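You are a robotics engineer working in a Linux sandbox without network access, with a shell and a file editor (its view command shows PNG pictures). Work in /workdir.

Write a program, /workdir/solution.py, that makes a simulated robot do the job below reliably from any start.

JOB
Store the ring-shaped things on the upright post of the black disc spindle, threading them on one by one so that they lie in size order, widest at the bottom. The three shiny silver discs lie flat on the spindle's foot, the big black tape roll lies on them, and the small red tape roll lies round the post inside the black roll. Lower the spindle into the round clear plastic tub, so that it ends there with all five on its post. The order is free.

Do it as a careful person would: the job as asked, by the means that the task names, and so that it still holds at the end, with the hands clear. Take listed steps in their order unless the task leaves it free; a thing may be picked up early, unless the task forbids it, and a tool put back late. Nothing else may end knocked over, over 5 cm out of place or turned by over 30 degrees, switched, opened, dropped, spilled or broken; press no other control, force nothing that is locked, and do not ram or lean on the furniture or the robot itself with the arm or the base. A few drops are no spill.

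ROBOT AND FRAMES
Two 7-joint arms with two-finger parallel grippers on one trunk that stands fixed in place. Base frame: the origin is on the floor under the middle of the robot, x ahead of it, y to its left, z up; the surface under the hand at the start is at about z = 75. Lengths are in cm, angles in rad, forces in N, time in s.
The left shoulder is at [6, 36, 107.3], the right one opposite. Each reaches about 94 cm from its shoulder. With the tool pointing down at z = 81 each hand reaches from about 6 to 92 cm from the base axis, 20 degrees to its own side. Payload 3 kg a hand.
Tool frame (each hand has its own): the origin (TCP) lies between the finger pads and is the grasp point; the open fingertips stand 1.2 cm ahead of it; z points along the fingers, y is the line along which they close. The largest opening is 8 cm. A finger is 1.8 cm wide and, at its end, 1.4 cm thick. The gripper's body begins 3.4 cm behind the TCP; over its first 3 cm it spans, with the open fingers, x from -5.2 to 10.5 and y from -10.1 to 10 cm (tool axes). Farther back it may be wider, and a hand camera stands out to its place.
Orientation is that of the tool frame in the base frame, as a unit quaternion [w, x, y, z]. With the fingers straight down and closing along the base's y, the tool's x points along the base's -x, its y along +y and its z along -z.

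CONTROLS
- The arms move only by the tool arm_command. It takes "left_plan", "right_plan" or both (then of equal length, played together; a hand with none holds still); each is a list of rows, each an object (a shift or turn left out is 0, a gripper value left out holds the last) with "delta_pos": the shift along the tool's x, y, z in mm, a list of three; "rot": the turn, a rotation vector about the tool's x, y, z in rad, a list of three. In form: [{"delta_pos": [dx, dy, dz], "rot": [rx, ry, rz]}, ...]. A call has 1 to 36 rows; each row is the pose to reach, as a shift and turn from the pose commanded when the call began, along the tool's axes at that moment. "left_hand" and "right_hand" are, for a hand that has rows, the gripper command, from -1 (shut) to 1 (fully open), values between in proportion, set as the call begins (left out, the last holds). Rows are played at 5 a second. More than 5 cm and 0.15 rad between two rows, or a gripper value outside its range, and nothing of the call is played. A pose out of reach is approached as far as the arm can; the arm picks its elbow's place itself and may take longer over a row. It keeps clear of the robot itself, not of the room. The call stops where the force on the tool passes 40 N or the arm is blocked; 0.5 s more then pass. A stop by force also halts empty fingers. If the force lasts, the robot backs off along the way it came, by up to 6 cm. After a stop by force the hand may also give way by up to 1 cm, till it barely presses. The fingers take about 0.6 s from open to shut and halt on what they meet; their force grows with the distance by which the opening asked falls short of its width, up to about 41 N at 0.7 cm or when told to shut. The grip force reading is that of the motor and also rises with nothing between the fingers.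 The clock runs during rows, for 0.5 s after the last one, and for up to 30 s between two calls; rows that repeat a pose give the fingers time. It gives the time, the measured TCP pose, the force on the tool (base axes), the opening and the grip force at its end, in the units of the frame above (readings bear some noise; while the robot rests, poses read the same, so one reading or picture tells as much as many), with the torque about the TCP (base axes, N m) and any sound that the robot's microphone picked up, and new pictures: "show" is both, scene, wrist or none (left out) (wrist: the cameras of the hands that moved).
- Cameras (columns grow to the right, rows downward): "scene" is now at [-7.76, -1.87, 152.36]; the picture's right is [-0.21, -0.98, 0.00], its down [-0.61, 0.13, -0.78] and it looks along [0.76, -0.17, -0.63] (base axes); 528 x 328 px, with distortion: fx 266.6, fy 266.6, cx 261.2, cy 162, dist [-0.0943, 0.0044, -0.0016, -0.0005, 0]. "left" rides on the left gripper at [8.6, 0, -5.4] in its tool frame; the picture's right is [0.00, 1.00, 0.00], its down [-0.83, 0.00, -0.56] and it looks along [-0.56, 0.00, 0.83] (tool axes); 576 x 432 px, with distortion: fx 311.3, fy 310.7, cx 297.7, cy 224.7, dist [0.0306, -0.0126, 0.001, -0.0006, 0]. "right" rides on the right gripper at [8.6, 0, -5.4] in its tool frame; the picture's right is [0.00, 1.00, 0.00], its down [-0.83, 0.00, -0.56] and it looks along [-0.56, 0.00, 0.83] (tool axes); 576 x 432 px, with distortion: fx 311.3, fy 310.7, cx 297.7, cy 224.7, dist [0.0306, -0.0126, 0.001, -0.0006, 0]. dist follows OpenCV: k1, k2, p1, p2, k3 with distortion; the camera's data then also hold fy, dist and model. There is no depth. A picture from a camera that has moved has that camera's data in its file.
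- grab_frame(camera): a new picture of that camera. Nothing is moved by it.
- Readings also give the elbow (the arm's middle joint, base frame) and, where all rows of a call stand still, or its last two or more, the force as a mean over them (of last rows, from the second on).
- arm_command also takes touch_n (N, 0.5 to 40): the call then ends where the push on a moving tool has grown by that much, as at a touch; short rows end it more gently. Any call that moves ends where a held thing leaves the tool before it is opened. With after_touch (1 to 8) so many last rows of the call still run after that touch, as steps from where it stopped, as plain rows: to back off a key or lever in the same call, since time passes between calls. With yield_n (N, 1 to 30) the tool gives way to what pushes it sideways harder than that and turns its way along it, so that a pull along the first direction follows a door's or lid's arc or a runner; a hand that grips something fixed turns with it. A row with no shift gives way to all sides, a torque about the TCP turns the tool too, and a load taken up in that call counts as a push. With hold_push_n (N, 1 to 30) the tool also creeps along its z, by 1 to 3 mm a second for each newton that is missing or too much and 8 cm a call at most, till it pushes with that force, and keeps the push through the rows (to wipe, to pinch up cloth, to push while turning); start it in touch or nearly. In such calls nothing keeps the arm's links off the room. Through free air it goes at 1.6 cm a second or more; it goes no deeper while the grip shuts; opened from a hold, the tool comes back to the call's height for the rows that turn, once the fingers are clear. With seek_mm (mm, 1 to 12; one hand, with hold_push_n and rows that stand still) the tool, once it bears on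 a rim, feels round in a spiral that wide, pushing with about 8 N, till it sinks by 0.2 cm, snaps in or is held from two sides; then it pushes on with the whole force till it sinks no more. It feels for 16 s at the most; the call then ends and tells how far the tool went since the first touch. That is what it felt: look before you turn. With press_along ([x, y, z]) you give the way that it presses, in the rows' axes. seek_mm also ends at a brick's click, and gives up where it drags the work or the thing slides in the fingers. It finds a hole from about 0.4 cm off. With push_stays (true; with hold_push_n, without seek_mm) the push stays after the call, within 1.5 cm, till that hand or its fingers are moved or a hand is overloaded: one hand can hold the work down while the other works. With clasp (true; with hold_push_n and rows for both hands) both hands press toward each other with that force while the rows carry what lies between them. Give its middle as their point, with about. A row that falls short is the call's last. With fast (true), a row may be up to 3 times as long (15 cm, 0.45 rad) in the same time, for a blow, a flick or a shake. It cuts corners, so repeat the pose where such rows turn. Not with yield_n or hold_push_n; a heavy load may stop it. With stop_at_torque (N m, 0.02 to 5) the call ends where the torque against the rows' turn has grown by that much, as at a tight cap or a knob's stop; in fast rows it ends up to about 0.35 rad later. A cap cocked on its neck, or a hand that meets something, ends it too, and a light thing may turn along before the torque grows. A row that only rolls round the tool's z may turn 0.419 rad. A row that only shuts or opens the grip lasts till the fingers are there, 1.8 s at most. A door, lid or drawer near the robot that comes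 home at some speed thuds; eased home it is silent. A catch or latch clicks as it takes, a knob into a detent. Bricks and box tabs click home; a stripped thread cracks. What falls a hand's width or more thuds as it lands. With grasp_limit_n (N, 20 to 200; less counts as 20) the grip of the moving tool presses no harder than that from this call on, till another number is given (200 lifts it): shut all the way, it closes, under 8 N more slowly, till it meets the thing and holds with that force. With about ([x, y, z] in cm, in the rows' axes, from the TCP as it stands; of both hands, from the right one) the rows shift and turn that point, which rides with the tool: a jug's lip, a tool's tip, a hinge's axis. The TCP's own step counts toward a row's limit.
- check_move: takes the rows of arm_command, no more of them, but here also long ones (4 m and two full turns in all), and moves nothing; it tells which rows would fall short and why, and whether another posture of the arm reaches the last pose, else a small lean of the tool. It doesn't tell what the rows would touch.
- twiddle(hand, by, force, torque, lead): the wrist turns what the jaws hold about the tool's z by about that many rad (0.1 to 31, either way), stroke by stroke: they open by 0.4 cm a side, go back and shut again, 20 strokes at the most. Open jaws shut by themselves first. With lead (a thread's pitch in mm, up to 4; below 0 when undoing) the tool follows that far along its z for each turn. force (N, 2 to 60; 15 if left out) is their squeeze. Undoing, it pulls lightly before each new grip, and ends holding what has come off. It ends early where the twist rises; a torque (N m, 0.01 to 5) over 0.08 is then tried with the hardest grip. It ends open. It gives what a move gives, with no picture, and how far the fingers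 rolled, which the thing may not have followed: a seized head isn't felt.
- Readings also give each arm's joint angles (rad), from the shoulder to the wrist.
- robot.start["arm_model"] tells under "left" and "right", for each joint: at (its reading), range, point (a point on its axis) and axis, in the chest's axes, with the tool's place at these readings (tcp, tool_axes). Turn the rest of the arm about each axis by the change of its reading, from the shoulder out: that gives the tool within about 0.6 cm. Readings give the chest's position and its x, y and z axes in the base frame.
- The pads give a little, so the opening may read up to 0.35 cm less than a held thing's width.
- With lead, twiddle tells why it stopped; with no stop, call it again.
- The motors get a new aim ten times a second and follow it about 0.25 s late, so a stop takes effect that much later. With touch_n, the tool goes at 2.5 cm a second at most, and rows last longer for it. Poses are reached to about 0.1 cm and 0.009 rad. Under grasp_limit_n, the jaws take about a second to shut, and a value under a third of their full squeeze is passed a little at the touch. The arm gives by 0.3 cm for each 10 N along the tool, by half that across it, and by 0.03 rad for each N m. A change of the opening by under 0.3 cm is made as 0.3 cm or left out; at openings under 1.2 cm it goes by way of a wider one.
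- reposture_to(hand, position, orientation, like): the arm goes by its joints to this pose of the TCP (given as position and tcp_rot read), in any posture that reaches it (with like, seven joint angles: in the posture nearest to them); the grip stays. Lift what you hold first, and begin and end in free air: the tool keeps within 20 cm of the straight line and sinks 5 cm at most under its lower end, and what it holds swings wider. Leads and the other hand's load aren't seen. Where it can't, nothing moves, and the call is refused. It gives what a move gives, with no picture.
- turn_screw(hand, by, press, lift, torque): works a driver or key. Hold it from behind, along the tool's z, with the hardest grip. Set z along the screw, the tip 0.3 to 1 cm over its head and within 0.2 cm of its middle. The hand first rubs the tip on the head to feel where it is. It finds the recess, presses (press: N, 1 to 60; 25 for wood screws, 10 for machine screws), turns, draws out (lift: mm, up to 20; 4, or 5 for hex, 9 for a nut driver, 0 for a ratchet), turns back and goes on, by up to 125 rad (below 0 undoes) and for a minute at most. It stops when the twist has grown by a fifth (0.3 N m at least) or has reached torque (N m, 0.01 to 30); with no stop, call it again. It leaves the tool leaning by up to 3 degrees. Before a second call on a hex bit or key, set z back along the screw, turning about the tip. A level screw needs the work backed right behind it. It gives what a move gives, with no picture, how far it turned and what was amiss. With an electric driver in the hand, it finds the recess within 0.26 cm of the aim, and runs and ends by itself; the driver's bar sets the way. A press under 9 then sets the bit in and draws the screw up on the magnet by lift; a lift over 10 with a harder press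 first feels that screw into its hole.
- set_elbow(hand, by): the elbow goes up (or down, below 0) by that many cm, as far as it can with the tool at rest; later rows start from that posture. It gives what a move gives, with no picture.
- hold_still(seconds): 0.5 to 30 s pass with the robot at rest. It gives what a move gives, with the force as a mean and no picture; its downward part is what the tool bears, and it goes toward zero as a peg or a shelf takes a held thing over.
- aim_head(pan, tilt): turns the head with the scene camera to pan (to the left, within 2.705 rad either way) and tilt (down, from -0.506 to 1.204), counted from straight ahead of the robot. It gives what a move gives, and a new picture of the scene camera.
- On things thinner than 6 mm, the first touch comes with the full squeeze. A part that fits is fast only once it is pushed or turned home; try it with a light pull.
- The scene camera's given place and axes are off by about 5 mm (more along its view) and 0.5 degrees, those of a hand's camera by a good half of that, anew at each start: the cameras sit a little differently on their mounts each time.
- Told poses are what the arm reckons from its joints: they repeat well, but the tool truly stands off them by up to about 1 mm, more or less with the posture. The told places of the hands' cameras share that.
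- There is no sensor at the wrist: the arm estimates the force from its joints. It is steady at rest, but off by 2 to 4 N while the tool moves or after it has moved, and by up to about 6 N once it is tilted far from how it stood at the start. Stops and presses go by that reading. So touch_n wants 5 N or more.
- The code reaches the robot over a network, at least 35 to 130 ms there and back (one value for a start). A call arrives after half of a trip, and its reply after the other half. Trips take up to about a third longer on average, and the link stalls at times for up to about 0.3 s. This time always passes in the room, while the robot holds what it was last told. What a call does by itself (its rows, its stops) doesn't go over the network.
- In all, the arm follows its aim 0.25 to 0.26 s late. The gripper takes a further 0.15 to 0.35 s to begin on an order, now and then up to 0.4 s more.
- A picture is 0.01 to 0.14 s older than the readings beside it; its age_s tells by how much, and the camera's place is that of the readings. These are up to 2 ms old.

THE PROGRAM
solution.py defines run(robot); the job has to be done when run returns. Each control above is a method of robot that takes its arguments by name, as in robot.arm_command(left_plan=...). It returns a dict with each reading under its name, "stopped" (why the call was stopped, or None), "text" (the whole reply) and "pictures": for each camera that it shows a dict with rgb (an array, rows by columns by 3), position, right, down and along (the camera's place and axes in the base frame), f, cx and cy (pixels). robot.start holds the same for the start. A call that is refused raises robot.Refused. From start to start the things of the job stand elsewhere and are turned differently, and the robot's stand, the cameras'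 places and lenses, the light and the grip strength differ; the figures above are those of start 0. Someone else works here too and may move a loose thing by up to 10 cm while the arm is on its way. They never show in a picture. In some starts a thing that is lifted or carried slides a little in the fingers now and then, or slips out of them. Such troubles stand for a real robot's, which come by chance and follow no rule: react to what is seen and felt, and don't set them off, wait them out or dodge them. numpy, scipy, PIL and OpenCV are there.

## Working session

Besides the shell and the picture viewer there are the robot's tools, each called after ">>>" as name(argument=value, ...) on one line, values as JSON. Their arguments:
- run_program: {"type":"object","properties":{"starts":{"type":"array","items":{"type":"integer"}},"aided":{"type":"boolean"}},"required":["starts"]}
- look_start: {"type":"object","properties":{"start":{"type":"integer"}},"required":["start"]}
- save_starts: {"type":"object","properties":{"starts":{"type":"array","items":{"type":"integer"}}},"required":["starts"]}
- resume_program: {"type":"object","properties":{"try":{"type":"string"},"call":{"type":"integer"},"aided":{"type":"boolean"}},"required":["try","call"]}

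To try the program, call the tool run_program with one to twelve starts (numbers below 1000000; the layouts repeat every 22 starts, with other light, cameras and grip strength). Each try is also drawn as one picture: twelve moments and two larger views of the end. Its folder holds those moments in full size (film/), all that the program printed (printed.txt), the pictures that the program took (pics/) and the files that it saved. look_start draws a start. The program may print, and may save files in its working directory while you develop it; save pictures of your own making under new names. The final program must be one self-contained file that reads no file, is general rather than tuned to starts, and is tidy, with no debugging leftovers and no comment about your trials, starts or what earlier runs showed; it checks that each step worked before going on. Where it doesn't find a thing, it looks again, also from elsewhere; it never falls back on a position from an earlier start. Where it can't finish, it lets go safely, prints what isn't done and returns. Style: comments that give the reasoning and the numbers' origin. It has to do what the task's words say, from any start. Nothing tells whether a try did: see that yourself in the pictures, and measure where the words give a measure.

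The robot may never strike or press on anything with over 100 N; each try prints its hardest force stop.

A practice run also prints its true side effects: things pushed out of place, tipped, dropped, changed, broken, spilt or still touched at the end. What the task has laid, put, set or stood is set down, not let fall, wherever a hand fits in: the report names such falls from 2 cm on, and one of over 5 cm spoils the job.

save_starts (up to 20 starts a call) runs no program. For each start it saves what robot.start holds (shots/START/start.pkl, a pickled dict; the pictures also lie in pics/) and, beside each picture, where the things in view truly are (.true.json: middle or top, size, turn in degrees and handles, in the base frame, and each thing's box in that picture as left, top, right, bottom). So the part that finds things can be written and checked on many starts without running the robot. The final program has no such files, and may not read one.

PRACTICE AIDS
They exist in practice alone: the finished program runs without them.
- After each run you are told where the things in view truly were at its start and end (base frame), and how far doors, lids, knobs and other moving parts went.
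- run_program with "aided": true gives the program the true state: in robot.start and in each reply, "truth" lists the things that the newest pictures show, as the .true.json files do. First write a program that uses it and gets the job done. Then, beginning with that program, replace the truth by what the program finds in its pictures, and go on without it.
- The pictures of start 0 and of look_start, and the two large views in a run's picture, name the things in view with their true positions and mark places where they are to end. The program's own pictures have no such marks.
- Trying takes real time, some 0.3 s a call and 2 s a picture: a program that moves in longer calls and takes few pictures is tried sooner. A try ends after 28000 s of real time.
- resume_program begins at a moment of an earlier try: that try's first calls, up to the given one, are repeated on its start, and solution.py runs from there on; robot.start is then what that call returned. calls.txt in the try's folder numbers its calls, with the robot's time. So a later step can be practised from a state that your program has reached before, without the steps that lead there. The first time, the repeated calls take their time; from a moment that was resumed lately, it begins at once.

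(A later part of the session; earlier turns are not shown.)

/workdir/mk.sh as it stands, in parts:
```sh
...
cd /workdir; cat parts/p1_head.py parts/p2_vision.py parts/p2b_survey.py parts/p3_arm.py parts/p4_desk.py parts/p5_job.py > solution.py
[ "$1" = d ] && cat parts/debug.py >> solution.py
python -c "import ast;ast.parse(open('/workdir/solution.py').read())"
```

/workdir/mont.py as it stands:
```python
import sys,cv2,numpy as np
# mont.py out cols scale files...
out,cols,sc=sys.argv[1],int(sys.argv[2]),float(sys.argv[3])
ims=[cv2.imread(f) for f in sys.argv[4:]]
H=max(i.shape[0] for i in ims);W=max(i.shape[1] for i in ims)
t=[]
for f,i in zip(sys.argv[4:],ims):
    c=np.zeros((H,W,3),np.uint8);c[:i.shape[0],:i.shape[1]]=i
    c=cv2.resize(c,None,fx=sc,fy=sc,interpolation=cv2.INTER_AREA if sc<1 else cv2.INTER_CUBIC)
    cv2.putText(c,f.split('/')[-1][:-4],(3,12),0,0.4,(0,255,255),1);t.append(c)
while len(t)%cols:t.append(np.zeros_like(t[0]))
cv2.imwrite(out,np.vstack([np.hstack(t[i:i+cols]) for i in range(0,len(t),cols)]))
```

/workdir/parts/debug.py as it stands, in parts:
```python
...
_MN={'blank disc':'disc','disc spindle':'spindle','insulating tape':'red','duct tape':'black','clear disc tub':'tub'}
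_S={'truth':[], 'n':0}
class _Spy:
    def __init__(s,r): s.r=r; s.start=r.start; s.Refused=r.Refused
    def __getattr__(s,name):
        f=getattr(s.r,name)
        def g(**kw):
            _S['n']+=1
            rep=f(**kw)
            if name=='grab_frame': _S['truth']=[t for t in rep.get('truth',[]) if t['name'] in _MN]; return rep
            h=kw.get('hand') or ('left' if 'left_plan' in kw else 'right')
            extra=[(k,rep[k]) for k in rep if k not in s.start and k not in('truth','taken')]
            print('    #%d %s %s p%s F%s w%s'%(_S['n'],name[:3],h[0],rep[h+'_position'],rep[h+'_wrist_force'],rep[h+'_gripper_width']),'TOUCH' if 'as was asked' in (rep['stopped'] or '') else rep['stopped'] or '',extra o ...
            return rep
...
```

>>> run_program(starts=[1,101], aided=true)

```text
start 1: the program ran to its end; ended at 796 s after 422 calls; force stops 0; side effects: none; picture: runs/017_start1/film.png
truly, at the start (base frame, cm): blank disc middle [50.6, 29.0, 75.1], turned 90.0 degrees; disc spindle middle [62.5, 10.0, 80.5], turned -90.0 degrees; blank disc middle [49.5, 9.0, 75.1], turned -90.0 degrees; blank disc middle [49.5, -7.0, 75.1], turned -90.0 degrees; duct tape middle [62.5, -7.0, 77.4], turned -90.0 degrees; insulating tape middle [64.9, 52.0, 75.9], turned -63.0 degrees; clear disc tub middle [50.8, -25.8, 78.6], turned 101.0 degrees; spare white queen middle [72.2, 15.5, 76.5], turned -90.0 degrees; wooden piece tray middle [73.2, 18.5, 75.7], turned -86.0 degrees; clock lever middle [75.8, -7.0, 80.0], turned to 3.5 degrees (shut -4.0, open 4.0); clock reset key middle [71.5, -10.0, 76.7], slid to -0.0 (shut 0.0, open 0.2); spare black queen middle [74.7, 14.7, 76.5], turned -90.0 degrees; clock plus one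 minute key middle [71.5, -7.6, 76.7], slid to -0.0 (shut 0.0, open 0.2)
truly, at the end (base frame, cm): blank disc middle [52.3, -0.1, 75.9], turned 89.0 degrees; disc spindle middle [52.3, -0.1, 80.5], turned -90.0 degrees; blank disc middle [52.3, -0.1, 75.6], turned -91.0 degrees; blank disc middle [52.3, -0.1, 75.8], turned -91.0 degrees; duct tape middle [53.6, -1.0, 79.5], turned -93.0 degrees; insulating tape middle [51.7, 0.6, 76.9], turned -61.0 degrees; clear disc tub middle [50.8, -25.8, 78.6], turned 101.0 degrees; kitchen scale tare button middle [71.9, -32.5, 76.9], slid to -0.0 (shut 0.0, open 0.2)
truly, parts that move: clock lever turns from -4 (shut) to 4 (open) degrees: 3.5 at the start, 3.5 to 3.5 on the way, 3.5 at the end; clock reset key slides from 0 (shut) to 2 (open) mm: -0 at the start, -0 to -0 on the way, -0 at the end; clock plus one minute key slides from 0 (shut) to 2 (open) mm: -0 at the start, -0 to -0 on the way, -0 at the end; kitchen scale tare button slides from 0 (shut) to 2 (open) mm: -0 at the start, -0 to -0 on the way, -0 at the end; clock start and pause key slides from 0 (shut) to 2 (open) mm: -0 at the start, -0 to -0 on the way, -0 at the end; tester clear key slides from 0 (shut) to 2 (open) mm: -0 at the start, -0 to -0 on the way, -0 at the end; tester ping key slides from 0 (shut) to 2 (open) mm: -0 at the start, -0 to -0 on the way, -0 at the end; far chessboard half turns from 180 (shut) to 0 (open) degrees: -0 at the start, -0 to -0 on the way, -0 at the end
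n about the tool's z of", [3.316, -2.443])] 
    #395 arm r p[55.94, -18.85, 98.01] F[-0.9, -0.6, 1.1] w7.97  [("right joints allow a turn about the tool's z of", [3.316, -2.094])] 
    #396 rep r p[42.02, -42.04, 108.05] F[-2.1, -1.4, 2.4] w7.97   [-0.12 -0.58 -0.05  2.61 -0.02  1.11 -0.14]
    #397 rep l p[53.08, 1.82, 101.95] F[0.1, -0.1, 0.8] w7.99   [0.36 0.17 0.14 2.02 0.58 1.05 1.22]
    #398 arm l p[52.99, 1.82, 101.95] F[-0.5, -0.7, -0.2] w7.99  [("left joints allow a turn about the tool's z of", [4.887, -0.873])] 
    #400 rep l p[71.49, 14.74, 103.93] F[0.4, 0.4, -0.5] w7.99   [ 0.26  0.74 -0.07  1.03  0.33  1.7   0.72]
    #401 arm l p[71.48, 14.72, 104.07] F[-0.2, 0.4, 0.3] w7.99  [("left joints allow a turn about the tool's z of", [4.538, -1.396])] 
    #403 rep l p[65.42, 52.11, 103.92] F[0.6, -0.8, 0.1] w7.99   [-0.13  0.52 -0.14  1.37 -0.04  1.67 -0.26]
    #404 arm l p[65.42, 51.89, 104.01] F[-0.2, -1.1, 0.9] w7.99  [("left joints allow a turn about the tool's z of", [3.491, -2.443])] 
    #406 rep l p[49.25, 31.04, 99.71] F[-0.7, -0.7, 0.3] w7.99   [-0.13 -0.19  0.43  2.5  -0.63  0.99 -1.05]
    #407 arm l p[49.35, 31.03, 99.68] F[-0.5, -1.3, 0.5] w7.99  [("left joints allow a turn about the tool's z of", [2.618, -3.142])] 
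    #409 rep l p[41.99, 42.0, 108.04] F[-1.4, -0.6, 0.7] w7.99   [-0.12 -0.58 -0.04  2.61 -0.03  1.12 -0.14]
    #410 rep r p[53.07, -1.82, 101.88] F[-1.3, -0.5, 1.5] w7.97   [0.41 0.17 0.09 2.02 0.59 1.05 1.21]
    #411 arm r p[53.1, -1.85, 102.01] F[-1.7, -1.4, 1.1] w7.97  [("right joints allow a turn about the tool's z of", [0.873, -4.887])] 
    #413 rep r p[71.53, -14.7, 104.02] F[0.5, -2.0, 0.7] w7.97   [ 0.29  0.74 -0.11  1.03  0.36  1.7   0.71]
    #414 arm r p[71.57, -14.69, 103.93] F[-1.0, -1.7, 1.1] w7.97  [("right joints allow a turn about the tool's z of", [1.396, -4.538])] 
    #416 rep r p[65.46, -52.07, 104.0] F[-1.3, -1.1, 0.5] w7.97   [-0.12  0.53 -0.15  1.36 -0.04  1.68 -0.26]
    #417 arm r p[65.44, -51.95, 103.98] F[-0.7, -1.8, 0.1] w7.97  [("right joints allow a turn about the tool's z of", [2.443, -3.491])] 
    #419 rep r p[49.35, -31.08, 99.67] F[-0.4, 1.5, 3.7] w7.97   [-0.12 -0.19  0.42  2.51 -0.63  0.98 -1.05]
    #420 arm r p[49.34, -31.09, 99.77] F[-0.8, 2.1, 3.7] w7.97  [("right joints allow a turn about the tool's z of", [3.142, -2.618])] 
Setback: no upright spindle was found
    #422 rep r p[41.98, -42.03, 108.04] F[-0.1, -0.3, 0.0] w7.97   [-0.11 -0.58 -0.05  2.61 -0.03  1.11 -0.14]

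start 101: the program ran to its end; ended at 499 s after 280 calls; force stops 0; side effects: none; picture: runs/017_start101/film.png
truly, at the start (base frame, cm): blank disc middle [61.4, 25.5, 75.1], turned 166.0 degrees; disc spindle middle [72.5, 0.0, 80.5], turned -90.0 degrees; blank disc middle [59.5, -1.0, 75.1], turned -90.0 degrees; blank disc middle [59.5, -17.0, 75.1], turned -90.0 degrees; duct tape middle [72.5, -17.0, 77.4], turned -90.0 degrees; insulating tape middle [75.2, 35.6, 75.9], turned 153.0 degrees; clear disc tub middle [59.3, -36.5, 78.6], turned 11.0 degrees
truly, at the end (base frame, cm): blank disc middle [59.5, -36.1, 76.3], turned 167.0 degrees; disc spindle middle [59.5, -36.2, 80.9], turned -90.0 degrees; duct tape middle [59.6, -36.0, 78.7], turned -91.0 degrees; insulating tape middle [59.5, -36.1, 77.3], turned 154.0 degrees; clear disc tub middle [59.6, -36.1, 78.6], turned 12.0 degrees
truly, parts that move: clock start and pause key slides from 0 (shut) to 2 (open) mm: -0 at the start, -0 to -0 on the way, -0 at the end; clock plus one minute key slides from 0 (shut) to 2 (open) mm: -0 at the start, -0 to -0 on the way, -0 at the end; clock reset key slides from 0 (shut) to 2 (open) mm: -0 at the start, -0 to -0 on the way, -0 at the end; clock lever turns from -4 (shut) to 4 (open) degrees: 3.5 at the start, 3.5 to 3.5 on the way, 3.5 at the end; kitchen scale tare button slides from 0 (shut) to 2 (open) mm: -0 at the start, -0 to -0 on the way, -0 at the end; far chessboard half turns from 180 (shut) to 0 (open) degrees: -0 at the start, -0 to -0 on the way, -0 at the end; carton lid turns from 0 (shut) to 150 (open) degrees: -0 at the start, -0 to -0 on the way, -0 at the end
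.05  0.83  0.86  1.3 ]
    #254 arm l p[61.99, 12.0, 98.67] F[-2.0, 0.9, 0.4] w8.01  [("left joints allow a turn about the tool's z of", [4.887, -0.698])] 
    #256 rep l p[55.12, 25.05, 107.23] F[-0.3, -0.9, -1.6] w8.01   [0.13 0.02 0.07 2.   0.05 1.38 0.18]
    #257 arm l p[55.13, 24.93, 107.22] F[-0.6, 0.3, -0.5] w8.01  [("left joints allow a turn about the tool's z of", [3.84, -1.745])] 
    #259 rep l p[64.01, 34.54, 101.69] F[-0.8, 0.3, 0.0] w8.01   [ 0.06  0.38  0.13  1.7  -0.48  1.51 -0.72]
    #260 arm l p[64.0, 34.5, 101.71] F[-0.3, -0.3, 0.2] w8.01  [("left joints allow a turn about the tool's z of", [2.967, -2.793])] 
    #262 rep l p[55.93, 18.88, 98.08] F[-1.2, 0.7, -1.0] w8.01   [-0.15 -0.04  0.44  2.48 -1.39  0.28 -1.39]
    #263 arm l p[55.96, 18.91, 95.11] F[-1.7, 0.8, 0.3] w8.01  [("left joints allow a turn about the tool's z of", [2.443, -3.316])] 
    #265 arm l p[55.96, 18.98, 97.95] F[-1.2, 0.0, -2.1] w8.01  [("left joints allow a turn about the tool's z of", [2.269, -3.316])] 
    #266 rep l p[41.98, 42.06, 108.02] F[-0.1, -1.7, -0.1] w8.01   [-0.12 -0.58 -0.04  2.61 -0.02  1.11 -0.14]
    #267 rep r p[62.02, -11.96, 98.74] F[-0.4, -0.3, -0.3] w3.95   [ 0.43  0.23 -0.14  2.05  0.83  0.86  1.3 ]
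    #268 arm r p[62.02, -12.07, 98.62] F[0.5, 0.3, 0.5] w7.98  [("right joints allow a turn about the tool's z of", [0.698, -4.887])] 
    #270 rep r p[55.07, -25.0, 107.19] F[-0.3, -2.3, 1.1] w7.98   [0.12 0.02 0.08 2.   0.05 1.38 0.18]
    #271 arm r p[55.09, -24.99, 107.23] F[-0.5, -1.6, -0.2] w7.98  [("right joints allow a turn about the tool's z of", [1.745, -3.84])] 
    #273 rep r p[63.97, -34.51, 101.77] F[-3.5, 0.1, 2.0] w7.98   [ 0.06  0.37  0.13  1.7  -0.48  1.5  -0.72]
    #274 arm r p[64.0, -34.66, 101.64] F[-2.1, -1.3, 1.5] w7.98  [("right joints allow a turn about the tool's z of", [2.793, -2.967])] 
    #276 rep r p[55.94, -18.96, 98.02] F[0.5, 0.2, 0.1] w7.98   [-0.17 -0.04  0.45  2.48 -1.39  0.28 -1.39]
    #277 arm r p[55.96, -18.82, 95.25] F[-1.4, 1.3, 0.6] w7.98  [("right joints allow a turn about the tool's z of", [3.316, -2.443])] 
  edge [53.01 52.94] [('red', [59.6, -36.1, 76.3]), ('black', [59.7, -36.0, 76.3]), ('tub', [59.7, -36.1, 75.0]), ('spindle', [59.8, -36.3, 75.4])]
    #279 arm r p[55.96, -18.89, 97.91] F[2.1, -0.2, -0.6] w7.98  [("right joints allow a turn about the tool's z of", [3.316, -2.269])] 
    #280 rep r p[42.01, -42.04, 107.97] F[0.1, -1.0, 0.2] w7.98   [-0.12 -0.58 -0.05  2.61 -0.03  1.11 -0.14]
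```

```bash
cd /workdir && python - <<'E'
s=open('parts/debug.py').read()
s=s.replace("_S={'truth':[], 'n':0}","""_S={'truth':[], 'n':0}
import builtins as _b
def print(*a):
    with open('log.txt','a') as f: _b.print(*a,file=f)
    if not str(a[0]).startswith((' ','STEP')): _b.print('#%d'%_S['n'],*a)""")
s=s.replace("k not in('truth','taken')","k not in('truth','taken') and 'allow' not in k")
open('parts/debug.py','w').write(s)
E
for s in 1 101; do grep -v "^    #" runs/017_start$s/printed.txt | cut -c1-200 | head -75; echo; done
```

```text
STEP #2 survey cpu 1
  edge [42.92 42.96] [('spindle', [62.5, 10.0, 75.0]), ('red', [65.0, 51.9, 75.0]), ('black', [62.5, -7.0, 75.0]), ('tub', [50.8, -25.8, 75.0]), ('disc', [49.5, -7.0, 75.0]), ('disc', [50.7, 29.0, 75.
STEP #28 slide ('disc', array([49.49, -6.97, 75.  ])) [ 45.93 -11.    75.  ] cpu 18
  see #32 disc [49.51 -6.93 75.  ] moved 0.04 score 0.96 true [49.5, -7.0] z75.0 tilt 0 err 0.07
  see #38 disc [ 46.21 -10.67  75.  ] moved 0.43 score 0.95 true [46.2, -10.7] z75.0 tilt 0 err 0.03
STEP #38 slide ('disc', array([49.5 ,  9.01, 75.  ])) [45.96 16.   75.  ] cpu 19
  see #43 disc [49.45  8.99 75.  ] moved 0.06 score 0.98 true [49.5, 9.0] z75.0 tilt 0 err 0.06
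  see #49 disc [46.14 15.38 75.  ] moved 0.64 score 0.97 true [46.2, 15.4] z75.0 tilt 0 err 0.06
  see #55 disc [45.87 15.73 75.  ] moved 0.29 score 0.95 true [45.9, 15.8] z75.0 tilt 0 err 0.08
STEP #55 move_spindle [49.25  3.   75.  ] cpu 19
  see #59 spindle [62.52 10.04 75.  ] moved 0.05 score 0.95 true [62.5, 10.0] z75.0 tilt 0 err 0.04
  see #67 spindle [49.18  2.98 75.  ] moved 0.07 score 0.94 true [49.1, 3.0] z75.0 tilt 0 err 0.08
STEP #67 thread ('disc', array([45.87, 15.73, 75.  ])) cpu 20
  see #74 disc [45.86 15.81 75.  ] moved 0.08 score 0.97 true [45.9, 15.8] z75.0 tilt 0 err 0.04
  see #74 spindle [49.13  3.05 75.  ] moved 0.09 score 0.85 true [49.1, 3.0] z75.0 tilt 0 err 0.06
  see #79 spindle [49.13  3.01 75.  ] moved 0.04 score 0.93 true [49.1, 3.0] z75.0 tilt 0 err 0.03
  see #81 disc [49.45  2.9  86.56] moved 0.34 score 0.97 true [49.5, 2.9] z86.6 tilt 0 err 0.05
  see #83 disc [49.13  3.   86.57] moved 0.01 score 0.98 true [49.1, 3.0] z86.6 tilt 0 err 0.03
  see #88 spindle [49.03  3.07 75.  ] moved 0.12 score 0.96 true [49.0, 3.0] z75.0 tilt 0 err 0.07
STEP #93 thread ('disc', array([ 46.21, -10.67,  75.  ])) cpu 20
  see #99 disc [ 46.27 -10.69  75.  ] moved 0.06 score 0.95 true [46.2, -10.7] z75.0 tilt 0 err 0.07
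  see #99 spindle [49.09  3.03 75.  ] moved 0.07 score 1.00 true [49.0, 3.0] z75.0 tilt 0 err 0.09
  see #104 spindle [49.04  3.06 75.  ] moved 0.06 score 0.98 true [49.0, 3.0] z75.0 tilt 0 err 0.08
  see #106 disc [49.25  3.08 86.46] moved 0.24 score 0.97 true [49.3, 3.1] z86.5 tilt 0 err 0.05
  see #108 disc [49.03  3.06 86.53] moved 0.03 score 0.95 true [49.0, 3.0] z86.5 tilt 0 err 0.06
  see #113 spindle [49.08  3.01 75.  ] moved 0.09 score 0.97 true [49.0, 3.0] z75.0 tilt 0 err 0.09
STEP #118 slide ('disc', array([50.67, 28.99, 75.  ])) [45.97 23.   75.  ] cpu 21
  see #121 disc [50.63 28.86 75.  ] moved 0.14 score 0.95 true [50.6, 29.0] z75.0 tilt 0 err 0.14
  see #127 disc [46.46 23.36 75.  ] moved 0.61 score 0.98 true [46.4, 23.5] z75.0 tilt 0 err 0.15
  see #133 disc [46.02 23.07 75.  ] moved 0.09 score 1.00 true [46.0, 23.2] z75.0 tilt 0 err 0.14
STEP #133 thread ('disc', array([46.02, 23.07, 75.  ])) cpu 21
  see #140 disc [45.98 23.23 75.  ] moved 0.17 score 0.95 true [46.0, 23.2] z75.0 tilt 0 err 0.03
  see #140 spindle [49.07  3.01 75.  ] moved 0.05 score 0.92 true [49.0, 3.0] z75.0 tilt 0 err 0.07
  see #145 spindle [49.07  3.02 75.  ] moved 0.02 score 0.97 true [49.0, 3.0] z75.0 tilt 0 err 0.08
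  see #147 disc [49.32  2.99 86.48] moved 0.28 score 0.98 true [49.3, 3.0] z86.5 tilt 0 err 0.02
  see #149 disc [49.08  3.01 86.46] moved 0.05 score 0.94 true [49.1, 3.0] z86.4 tilt 0 err 0.03
  see #151 disc [48.98  2.99 86.55] moved 0.06 score 0.95 true [49.0, 3.0] z86.5 tilt 0 err 0.02
  see #153 disc [49.09  2.88 86.45] moved 0.12 score 0.98 true [49.1, 2.9] z86.4 tilt 0 err 0.03
  see #159 spindle [49.02  3.05 75.  ] moved 0.07 score 0.90 true [49.0, 3.0] z75.0 tilt 0 err 0.06
STEP #164 set_roll ('red', array([65.03, 51.95, 75.  ])) cpu 22
  see #167 red [64.88 51.89 75.  ] moved 0.16 score 1.00 true [64.9, 52.0] z75.0 tilt 0 err 0.11
  see #172 red [48.95  2.91 87.44] moved 0.13 score 0.85 true [49.0, 3.0] z87.4 tilt 1 err 0.10
  see #172 post [48.98  2.94 75.  ] moved 0.10 score 0.97 true [49.0, 3.0] z75.0 tilt 0 err 0.06
  see #178 red [49.02  3.03 75.96] moved 0.09 score 0.82 true [49.1, 3.1] z75.9 tilt 0 err 0.11
STEP #179 set_roll ('black', array([62.5 , -6.98, 75.  ])) cpu 23
  see #183 black [62.42 -7.06 75.  ] moved 0.11 score 0.97 true [62.5, -7.0] z75.0 tilt 0 err 0.10
  MISS #187 black [47.56  3.06 87.58] [0.54 0.62 0.58] Sight(place=array([47.46,  3.  , 87.55]), score=np.float64(0.5896591032808828)) true [47.5, 3.1] z87.6 tilt 0 err 0.07
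Setback: the black roll is not where it was expected
STEP #191 survey cpu 24
Setback: no upright spindle was found
STEP #245 survey cpu 68
Setback: it found no way there; nothing moved
STEP #260 survey cpu 69
Setback: no upright spindle was found
STEP #314 survey cpu 114
Setback: no upright spindle was found
STEP #368 survey cpu 160
Setback: no upright spindle was found

STEP #2 survey cpu 1
  edge [53.01 52.95] [('spindle', [72.5, -0.0, 75.0]), ('red', [75.3, 35.7, 75.0]), ('black', [72.6, -17.0, 75.0]), ('tub', [59.4, -36.5, 75.0]), ('disc', [59.5, -1.0, 75.0]), ('disc', [59.5, -17.0, 7
STEP #28 slide ('disc', array([59.52, -1.02, 75.  ])) [55.96  9.   75.  ] cpu 19
  MISS #33 disc [59.52 -1.02 75.  ] [0.28 0.4  0.5 ] Sight(place=array([59.65, -0.97, 75.  ]), score=np.float64(0.3705652173913044)) true [59.2, -3.6] z75.0 tilt 0 err 2.60
Setback: the disc is not where it was expected
STEP #35 survey cpu 19
  edge [53.   52.93] [('spindle', [72.5, 0.1, 75.0]), ('red', [75.3, 35.7, 75.0]), ('black', [72.5, -17.0, 75.0]), ('tub', [59.3, -36.5, 75.0]), ('disc', [59.1, -4.0, 75.0]), ('disc', [59.5, -17.1, 75
STEP #61 slide ('disc', array([59.15, -4.01, 75.  ])) [55.95  8.   75.  ] cpu 34
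  see #66 disc [59.15 -4.03 75.  ] moved 0.02 score 1.00 true [59.2, -4.0] z75.0 tilt 0 err 0.05
  see #72 disc [56.15  6.95 75.  ] moved 1.07 score 0.99 true [56.2, 7.0] z75.0 tilt 0 err 0.07
  see #78 disc [55.9   7.73 75.  ] moved 0.27 score 1.00 true [55.9, 7.7] z75.0 tilt 0 err 0.03
STEP #78 slide ('disc', array([ 59.52, -17.06,  75.  ])) [ 56. -19.  75.] cpu 34
  see #83 disc [ 59.46 -16.98  75.  ] moved 0.10 score 0.98 true [59.5, -17.0] z75.0 tilt 0 err 0.05
  see #89 disc [ 56.36 -18.81  75.  ] moved 0.40 score 0.98 true [56.4, -18.8] z75.0 tilt 0 err 0.05
STEP #89 slide ('disc', array([61.39, 25.6 , 75.  ])) [55.93 23.   75.  ] cpu 35
  see #94 disc [61.5  25.53 75.  ] moved 0.13 score 0.99 true [61.4, 25.5] z75.0 tilt 0 err 0.11
  see #100 disc [56.65 23.18 75.  ] moved 0.74 score 1.00 true [56.6, 23.1] z75.0 tilt 0 err 0.10
  see #106 disc [56.07 22.9  75.  ] moved 0.18 score 0.99 true [56.0, 22.9] z75.0 tilt 0 err 0.07
STEP #106 move_spindle [59.28 -5.   75.  ] cpu 36
  see #111 spindle [72.58 -0.01 75.  ] moved 0.14 score 0.95 true [72.5, 0.0] z75.0 tilt 0 err 0.08
  see #119 spindle [59.27 -4.98 75.  ] moved 0.02 score 0.96 true [59.2, -5.0] z75.0 tilt 0 err 0.08
STEP #119 thread ('disc', array([55.9 ,  7.73, 75.  ])) cpu 36
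  see #127 disc [55.93  7.75 75.  ] moved 0.03 score 1.00 true [55.9, 7.7] z75.0 tilt 0 err 0.06
  see #127 spindle [59.19 -4.99 75.  ] moved 0.08 score 0.78 true [59.2, -5.0] z75.0 tilt 0 err 0.02
  see #132 spindle [59.2  -5.05 75.  ] moved 0.07 score 0.89 true [59.2, -5.0] z75.0 tilt 0 err 0.05
  see #134 disc [59.49 -5.19 86.52] moved 0.32 score 0.98 true [59.5, -5.1] z86.5 tilt 0 err 0.09
  see #136 disc [59.2  -4.99 86.54] moved 0.06 score 0.98 true [59.2, -4.9] z86.5 tilt 0 err 0.09
  see #138 disc [59.18 -5.1  86.56] moved 0.06 score 0.98 true [59.2, -5.0] z86.5 tilt 0 err 0.11
  see #140 disc [59.18 -5.12 86.58] moved 0.07 score 0.98 true [59.2, -5.1] z86.5 tilt 0 err 0.03
  see #146 spindle [59.17 -4.98 75.  ] moved 0.08 score 0.99 true [59.1, -5.0] z75.0 tilt 0 err 0.07
STEP #151 thread ('disc', array([ 56.36, -18.81,  75.  ])) cpu 37
  see #157 disc [ 56.39 -18.77  75.  ] moved 0.06 score 1.00 true [56.4, -18.8] z75.0 tilt 0 err 0.03
  see #157 spindle [59.15 -4.87 75.  ] moved 0.11 score 0.99 true [59.1, -5.0] z75.0 tilt 0 err 0.14
  see #162 spindle [59.18 -4.88 75.  ] moved 0.03 score 1.00 true [59.1, -5.0] z75.0 tilt 0 err 0.14
  see #164 disc [59.43 -4.84 86.46] moved 0.30 score 0.97 true [59.4, -4.9] z86.4 tilt 0 err 0.07
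  see #166 disc [59.17 -4.89 86.47] moved 0.04 score 0.91 true [59.2, -4.9] z86.4 tilt 0 err 0.03
  see #171 spindle [59.21 -4.93 75.  ] moved 0.09 score 0.99 true [59.2, -5.0] z75.0 tilt 0 err 0.08
STEP #176 thread ('disc', array([56.07, 22.9 , 75.  ])) cpu 37
  see #182 disc [55.92 22.9  75.  ] moved 0.15 score 1.00 true [56.0, 22.9] z75.0 tilt 0 err 0.08
  see #182 spindle [59.23 -5.07 75.  ] moved 0.16 score 0.91 true [59.2, -5.0] z75.0 tilt 0 err 0.08
  see #187 spindle [59.24 -5.03 75.  ] moved 0.05 score 1.00 true [59.2, -5.0] z75.0 tilt 0 err 0.05
  see #189 disc [59.64 -5.24 86.47] moved 0.45 score 0.96 true [59.6, -5.2] z86.5 tilt 0 err 0.06
  see #191 disc [59.22 -5.05 86.48] moved 0.02 score 0.79 true [59.2, -5.0] z86.5 tilt 0 err 0.06
  see #196 spindle [59.24 -5.01 75.  ] moved 0.06 score 0.91 true [59.2, -5.0] z75.0 tilt 0 err 0.04
STEP #201 set_roll ('red', array([75.25, 35.67, 75.  ])) cpu 38
  see #204 red [75.21 35.6  75.  ] moved 0.08 score 0.99 true [75.2, 35.6] z75.0 tilt 0 err 0.01
  see #209 red [59.3  -5.11 87.55] moved 0.01 score 0.88 true [59.3, -5.1] z87.5 tilt 0 err 0.01
  see #209 post [59.25 -5.01 75.  ] moved 0.06 score 0.97 true [59.2, -5.0] z75.0 tilt 0 err 0.05
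  see #215 red [59.17 -4.97 75.96] moved 0.08 score 0.83 true [59.2, -5.0] z75.9 tilt 0 err 0.04
STEP #216 set_roll ('black', array([ 72.54, -17.03,  75.  ])) cpu 38
  see #221 black [ 72.48 -17.01  75.  ] moved 0.06 score 1.00 true [72.5, -17.0] z75.0 tilt 0 err 0.03
  see #225 black [57.71 -4.59 87.44] moved 0.20 score 0.62 true [57.7, -4.6] z87.4 tilt 1 err 0.01
  see #225 post [59.22 -4.95 75.  ] moved 0.07 score 0.82 true [59.2, -5.0] z75.0 tilt 0 err 0.05
  see #231 black [59.25 -4.85 75.96] moved 0.10 score 0.95 true [59.3, -4.9] z75.9 tilt 0 err 0.07
STEP #232 lower_into_tub cpu 39
  see #236 tub [ 59.38 -36.52  75.  ] moved 0.06 score 0.95 true [59.3, -36.5] z75.0 tilt 0 err 0.08
  see #240 post [59.28 -4.98 75.  ] moved 0.07 score 0.67 true [59.2, -5.0] z75.0 tilt 0 err 0.08
  see #250 tub [ 59.71 -36.2   75.  ] moved 0.46 score 0.83 true [59.6, -36.1] z75.0 tilt 0 err 0.15
  MISS #250 post [ 59.71 -36.2   75.35] [0.81 0.38] Sight(place=array([ 59.75, -36.25,  75.35]), score=np.float64(0.677016129032258)) true [59.5, -36.2] z75.4 tilt 0 err 0.21
Setback: the post is not where it was expected
STEP #252 survey cpu 40
  edge [53.01 52.94] [('red', [59.6, -36.1, 76.3]), ('black', [59.7, -36.0, 76.3]), ('tub', [59.7, -36.1, 75.0]), ('spindle', [59.8, -36.3, 75.4])]
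```

```bash
cd /workdir && sed 's/\[("[a-z]* joints.*\])\]//' runs/017_start1/printed.txt | awk '/#18[3-9]|#19[0-1] |#25[6-9]|#26[0-1]|#7[5-9] |#8[0-7] /' | cut -c1-220; ls runs/017_start1/pics | grep png | sed -n '45,52p' | tr '\n' ' ';  ls runs/017_start101/pics | grep png | tail -14| tr '\n' ' '
```

```text
    #75 arm l p[40.37, 15.88, 76.91] F[-2.4, -2.4, -1.3] w4.79   
    #76 arm l p[40.36, 15.88, 76.91] F[-2.5, -2.3, -1.3] w0.07  [('left_mean force', [-2.41, -2.37, -1.31]), ('right_mean force', [-1.74, 1.0, -0.25]), ("left joints allow a turn about the tool's z of", [2.269, -4.014])]
    #77 arm l p[43.57, 16.05, 87.48] F[-1.9, -0.6, -0.8] w0.07   
    #78 arm r p[49.08, -1.08, 95.7] F[-2.6, -1.5, 0.3] w7.99   
  see #79 spindle [49.13  3.01 75.  ] moved 0.04 score 0.93 true [49.1, 3.0] z75.0 tilt 0 err 0.03
    #80 arm l p[43.66, 3.0, 86.63] F[-1.0, -0.8, -1.6] w0.07   
  see #81 disc [49.45  2.9  86.56] moved 0.34 score 0.97 true [49.5, 2.9] z86.6 tilt 0 err 0.05
    #82 arm l p[43.35, 3.1, 86.66] F[-1.7, -0.3, -2.0] w0.07   
  see #83 disc [49.13  3.   86.57] moved 0.01 score 0.98 true [49.1, 3.0] z86.6 tilt 0 err 0.03
    #84 arm l p[43.33, 3.11, 84.98] F[-2.0, -0.1, -1.0] w0.07   
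    #85 arm l p[43.35, 3.14, 77.98] F[-0.2, -0.3, -0.5] w0.07   
    #86 arm l p[43.36, 3.15, 77.97] F[-0.8, -0.5, 0.1] w1.27  [('left_mean force', [-0.87, -0.5, 0.1]), ('right_mean force', [-1.9, -1.42, 0.61]), ("left joints allow a turn about the tool's z of", [2.094, -3.84])] 
    #87 arm l p[40.37, 3.15, 78.08] F[-1.5, -0.3, -0.5] w1.27   
  see #183 black [62.42 -7.06 75.  ] moved 0.11 score 0.97 true [62.5, -7.0] z75.0 tilt 0 err 0.10
    #184 arm l p[62.16, -2.29, 79.2] F[-0.3, -0.2, 1.1] w3.98   
    #185 arm l p[62.15, -2.29, 79.21] F[-0.9, 0.2, 1.1] w2.11  [('left_mean force', [-0.9, 0.29, 0.88]), ('right_mean force', [-1.74, -1.2, -0.34]), ("left joints allow a turn about the tool's z of", [2.793, -3.491])] 
    #186 arm l p[47.28, 7.84, 91.77] F[-1.3, -1.7, -1.1] w2.11   
  MISS #187 black [47.56  3.06 87.58] [0.54 0.62 0.58] Sight(place=array([47.46,  3.  , 87.55]), score=np.float64(0.5896591032808828)) true [47.5, 3.1] z87.6 tilt 0 err 0.07
    #188 arm l p[54.67, 2.75, 85.7] F[0.5, -2.0, 0.9] w2.11 TOUCH [("left joints allow a turn about the tool's z of", [2.967, -2.967]), ('stopped in row 25 (left hand)', "the force on the tool changed by as much as was a
    #189 arm l p[54.65, 2.77, 85.72] F[-0.6, -2.3, -0.2] w3.22  [('left_mean force', [-0.53, -2.16, -0.48]), ('right_mean force', [-1.76, 0.16, 0.71]), ("left joints allow a turn about the tool's z of", [2.793, -2.967])]
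    #190 arm l p[54.61, 2.76, 97.76] F[-2.0, -1.3, 0.0] w3.22   
    #191 rep l p[41.95, 42.07, 107.94] F[0.8, -1.0, 2.1] w3.22   [-0.11 -0.58 -0.06  2.61 -0.03  1.11 -0.14]
STEP #191 survey cpu 24
    #256 arm l p[55.93, 18.91, 95.23] F[-0.3, -2.1, 0.7] w7.99   
    #258 arm l p[55.99, 18.96, 97.95] F[-0.4, -2.6, 0.6] w7.99   
    #260 rep l p[41.96, 41.97, 107.98] F[0.6, -0.3, -0.1] w7.99   [-0.12 -0.58 -0.04  2.61 -0.02  1.11 -0.14]
STEP #260 survey cpu 69
    #261 rep l p[62.01, 11.91, 98.71] F[-1.2, -1.4, 0.8] w7.99   [ 0.42  0.23 -0.14  2.05  0.84  0.86  1.29]
232_left.png 235_left.png 238_left.png 244_right.png 247_right.png 250_right.png 253_right.png 259_left.png 255_right.png 260_right.png 266_right.png 271_right.png 276_right.png 287_right.png 292_left.png 295_left.png 298_left.png 301_left.png 307_right.png 310_right.png 313_right.png 316_right.png 
```

```bash
cd /workdir && F=$(ls runs/017_start101/pics/*.png | tail -14 | head -6); echo $F; python mont.py my/a.png 3 0.85 $F
```

```text
runs/017_start101/pics/255_right.png runs/017_start101/pics/260_right.png runs/017_start101/pics/266_right.png runs/017_start101/pics/271_right.png runs/017_start101/pics/276_right.png runs/017_start101/pics/287_right.png
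```

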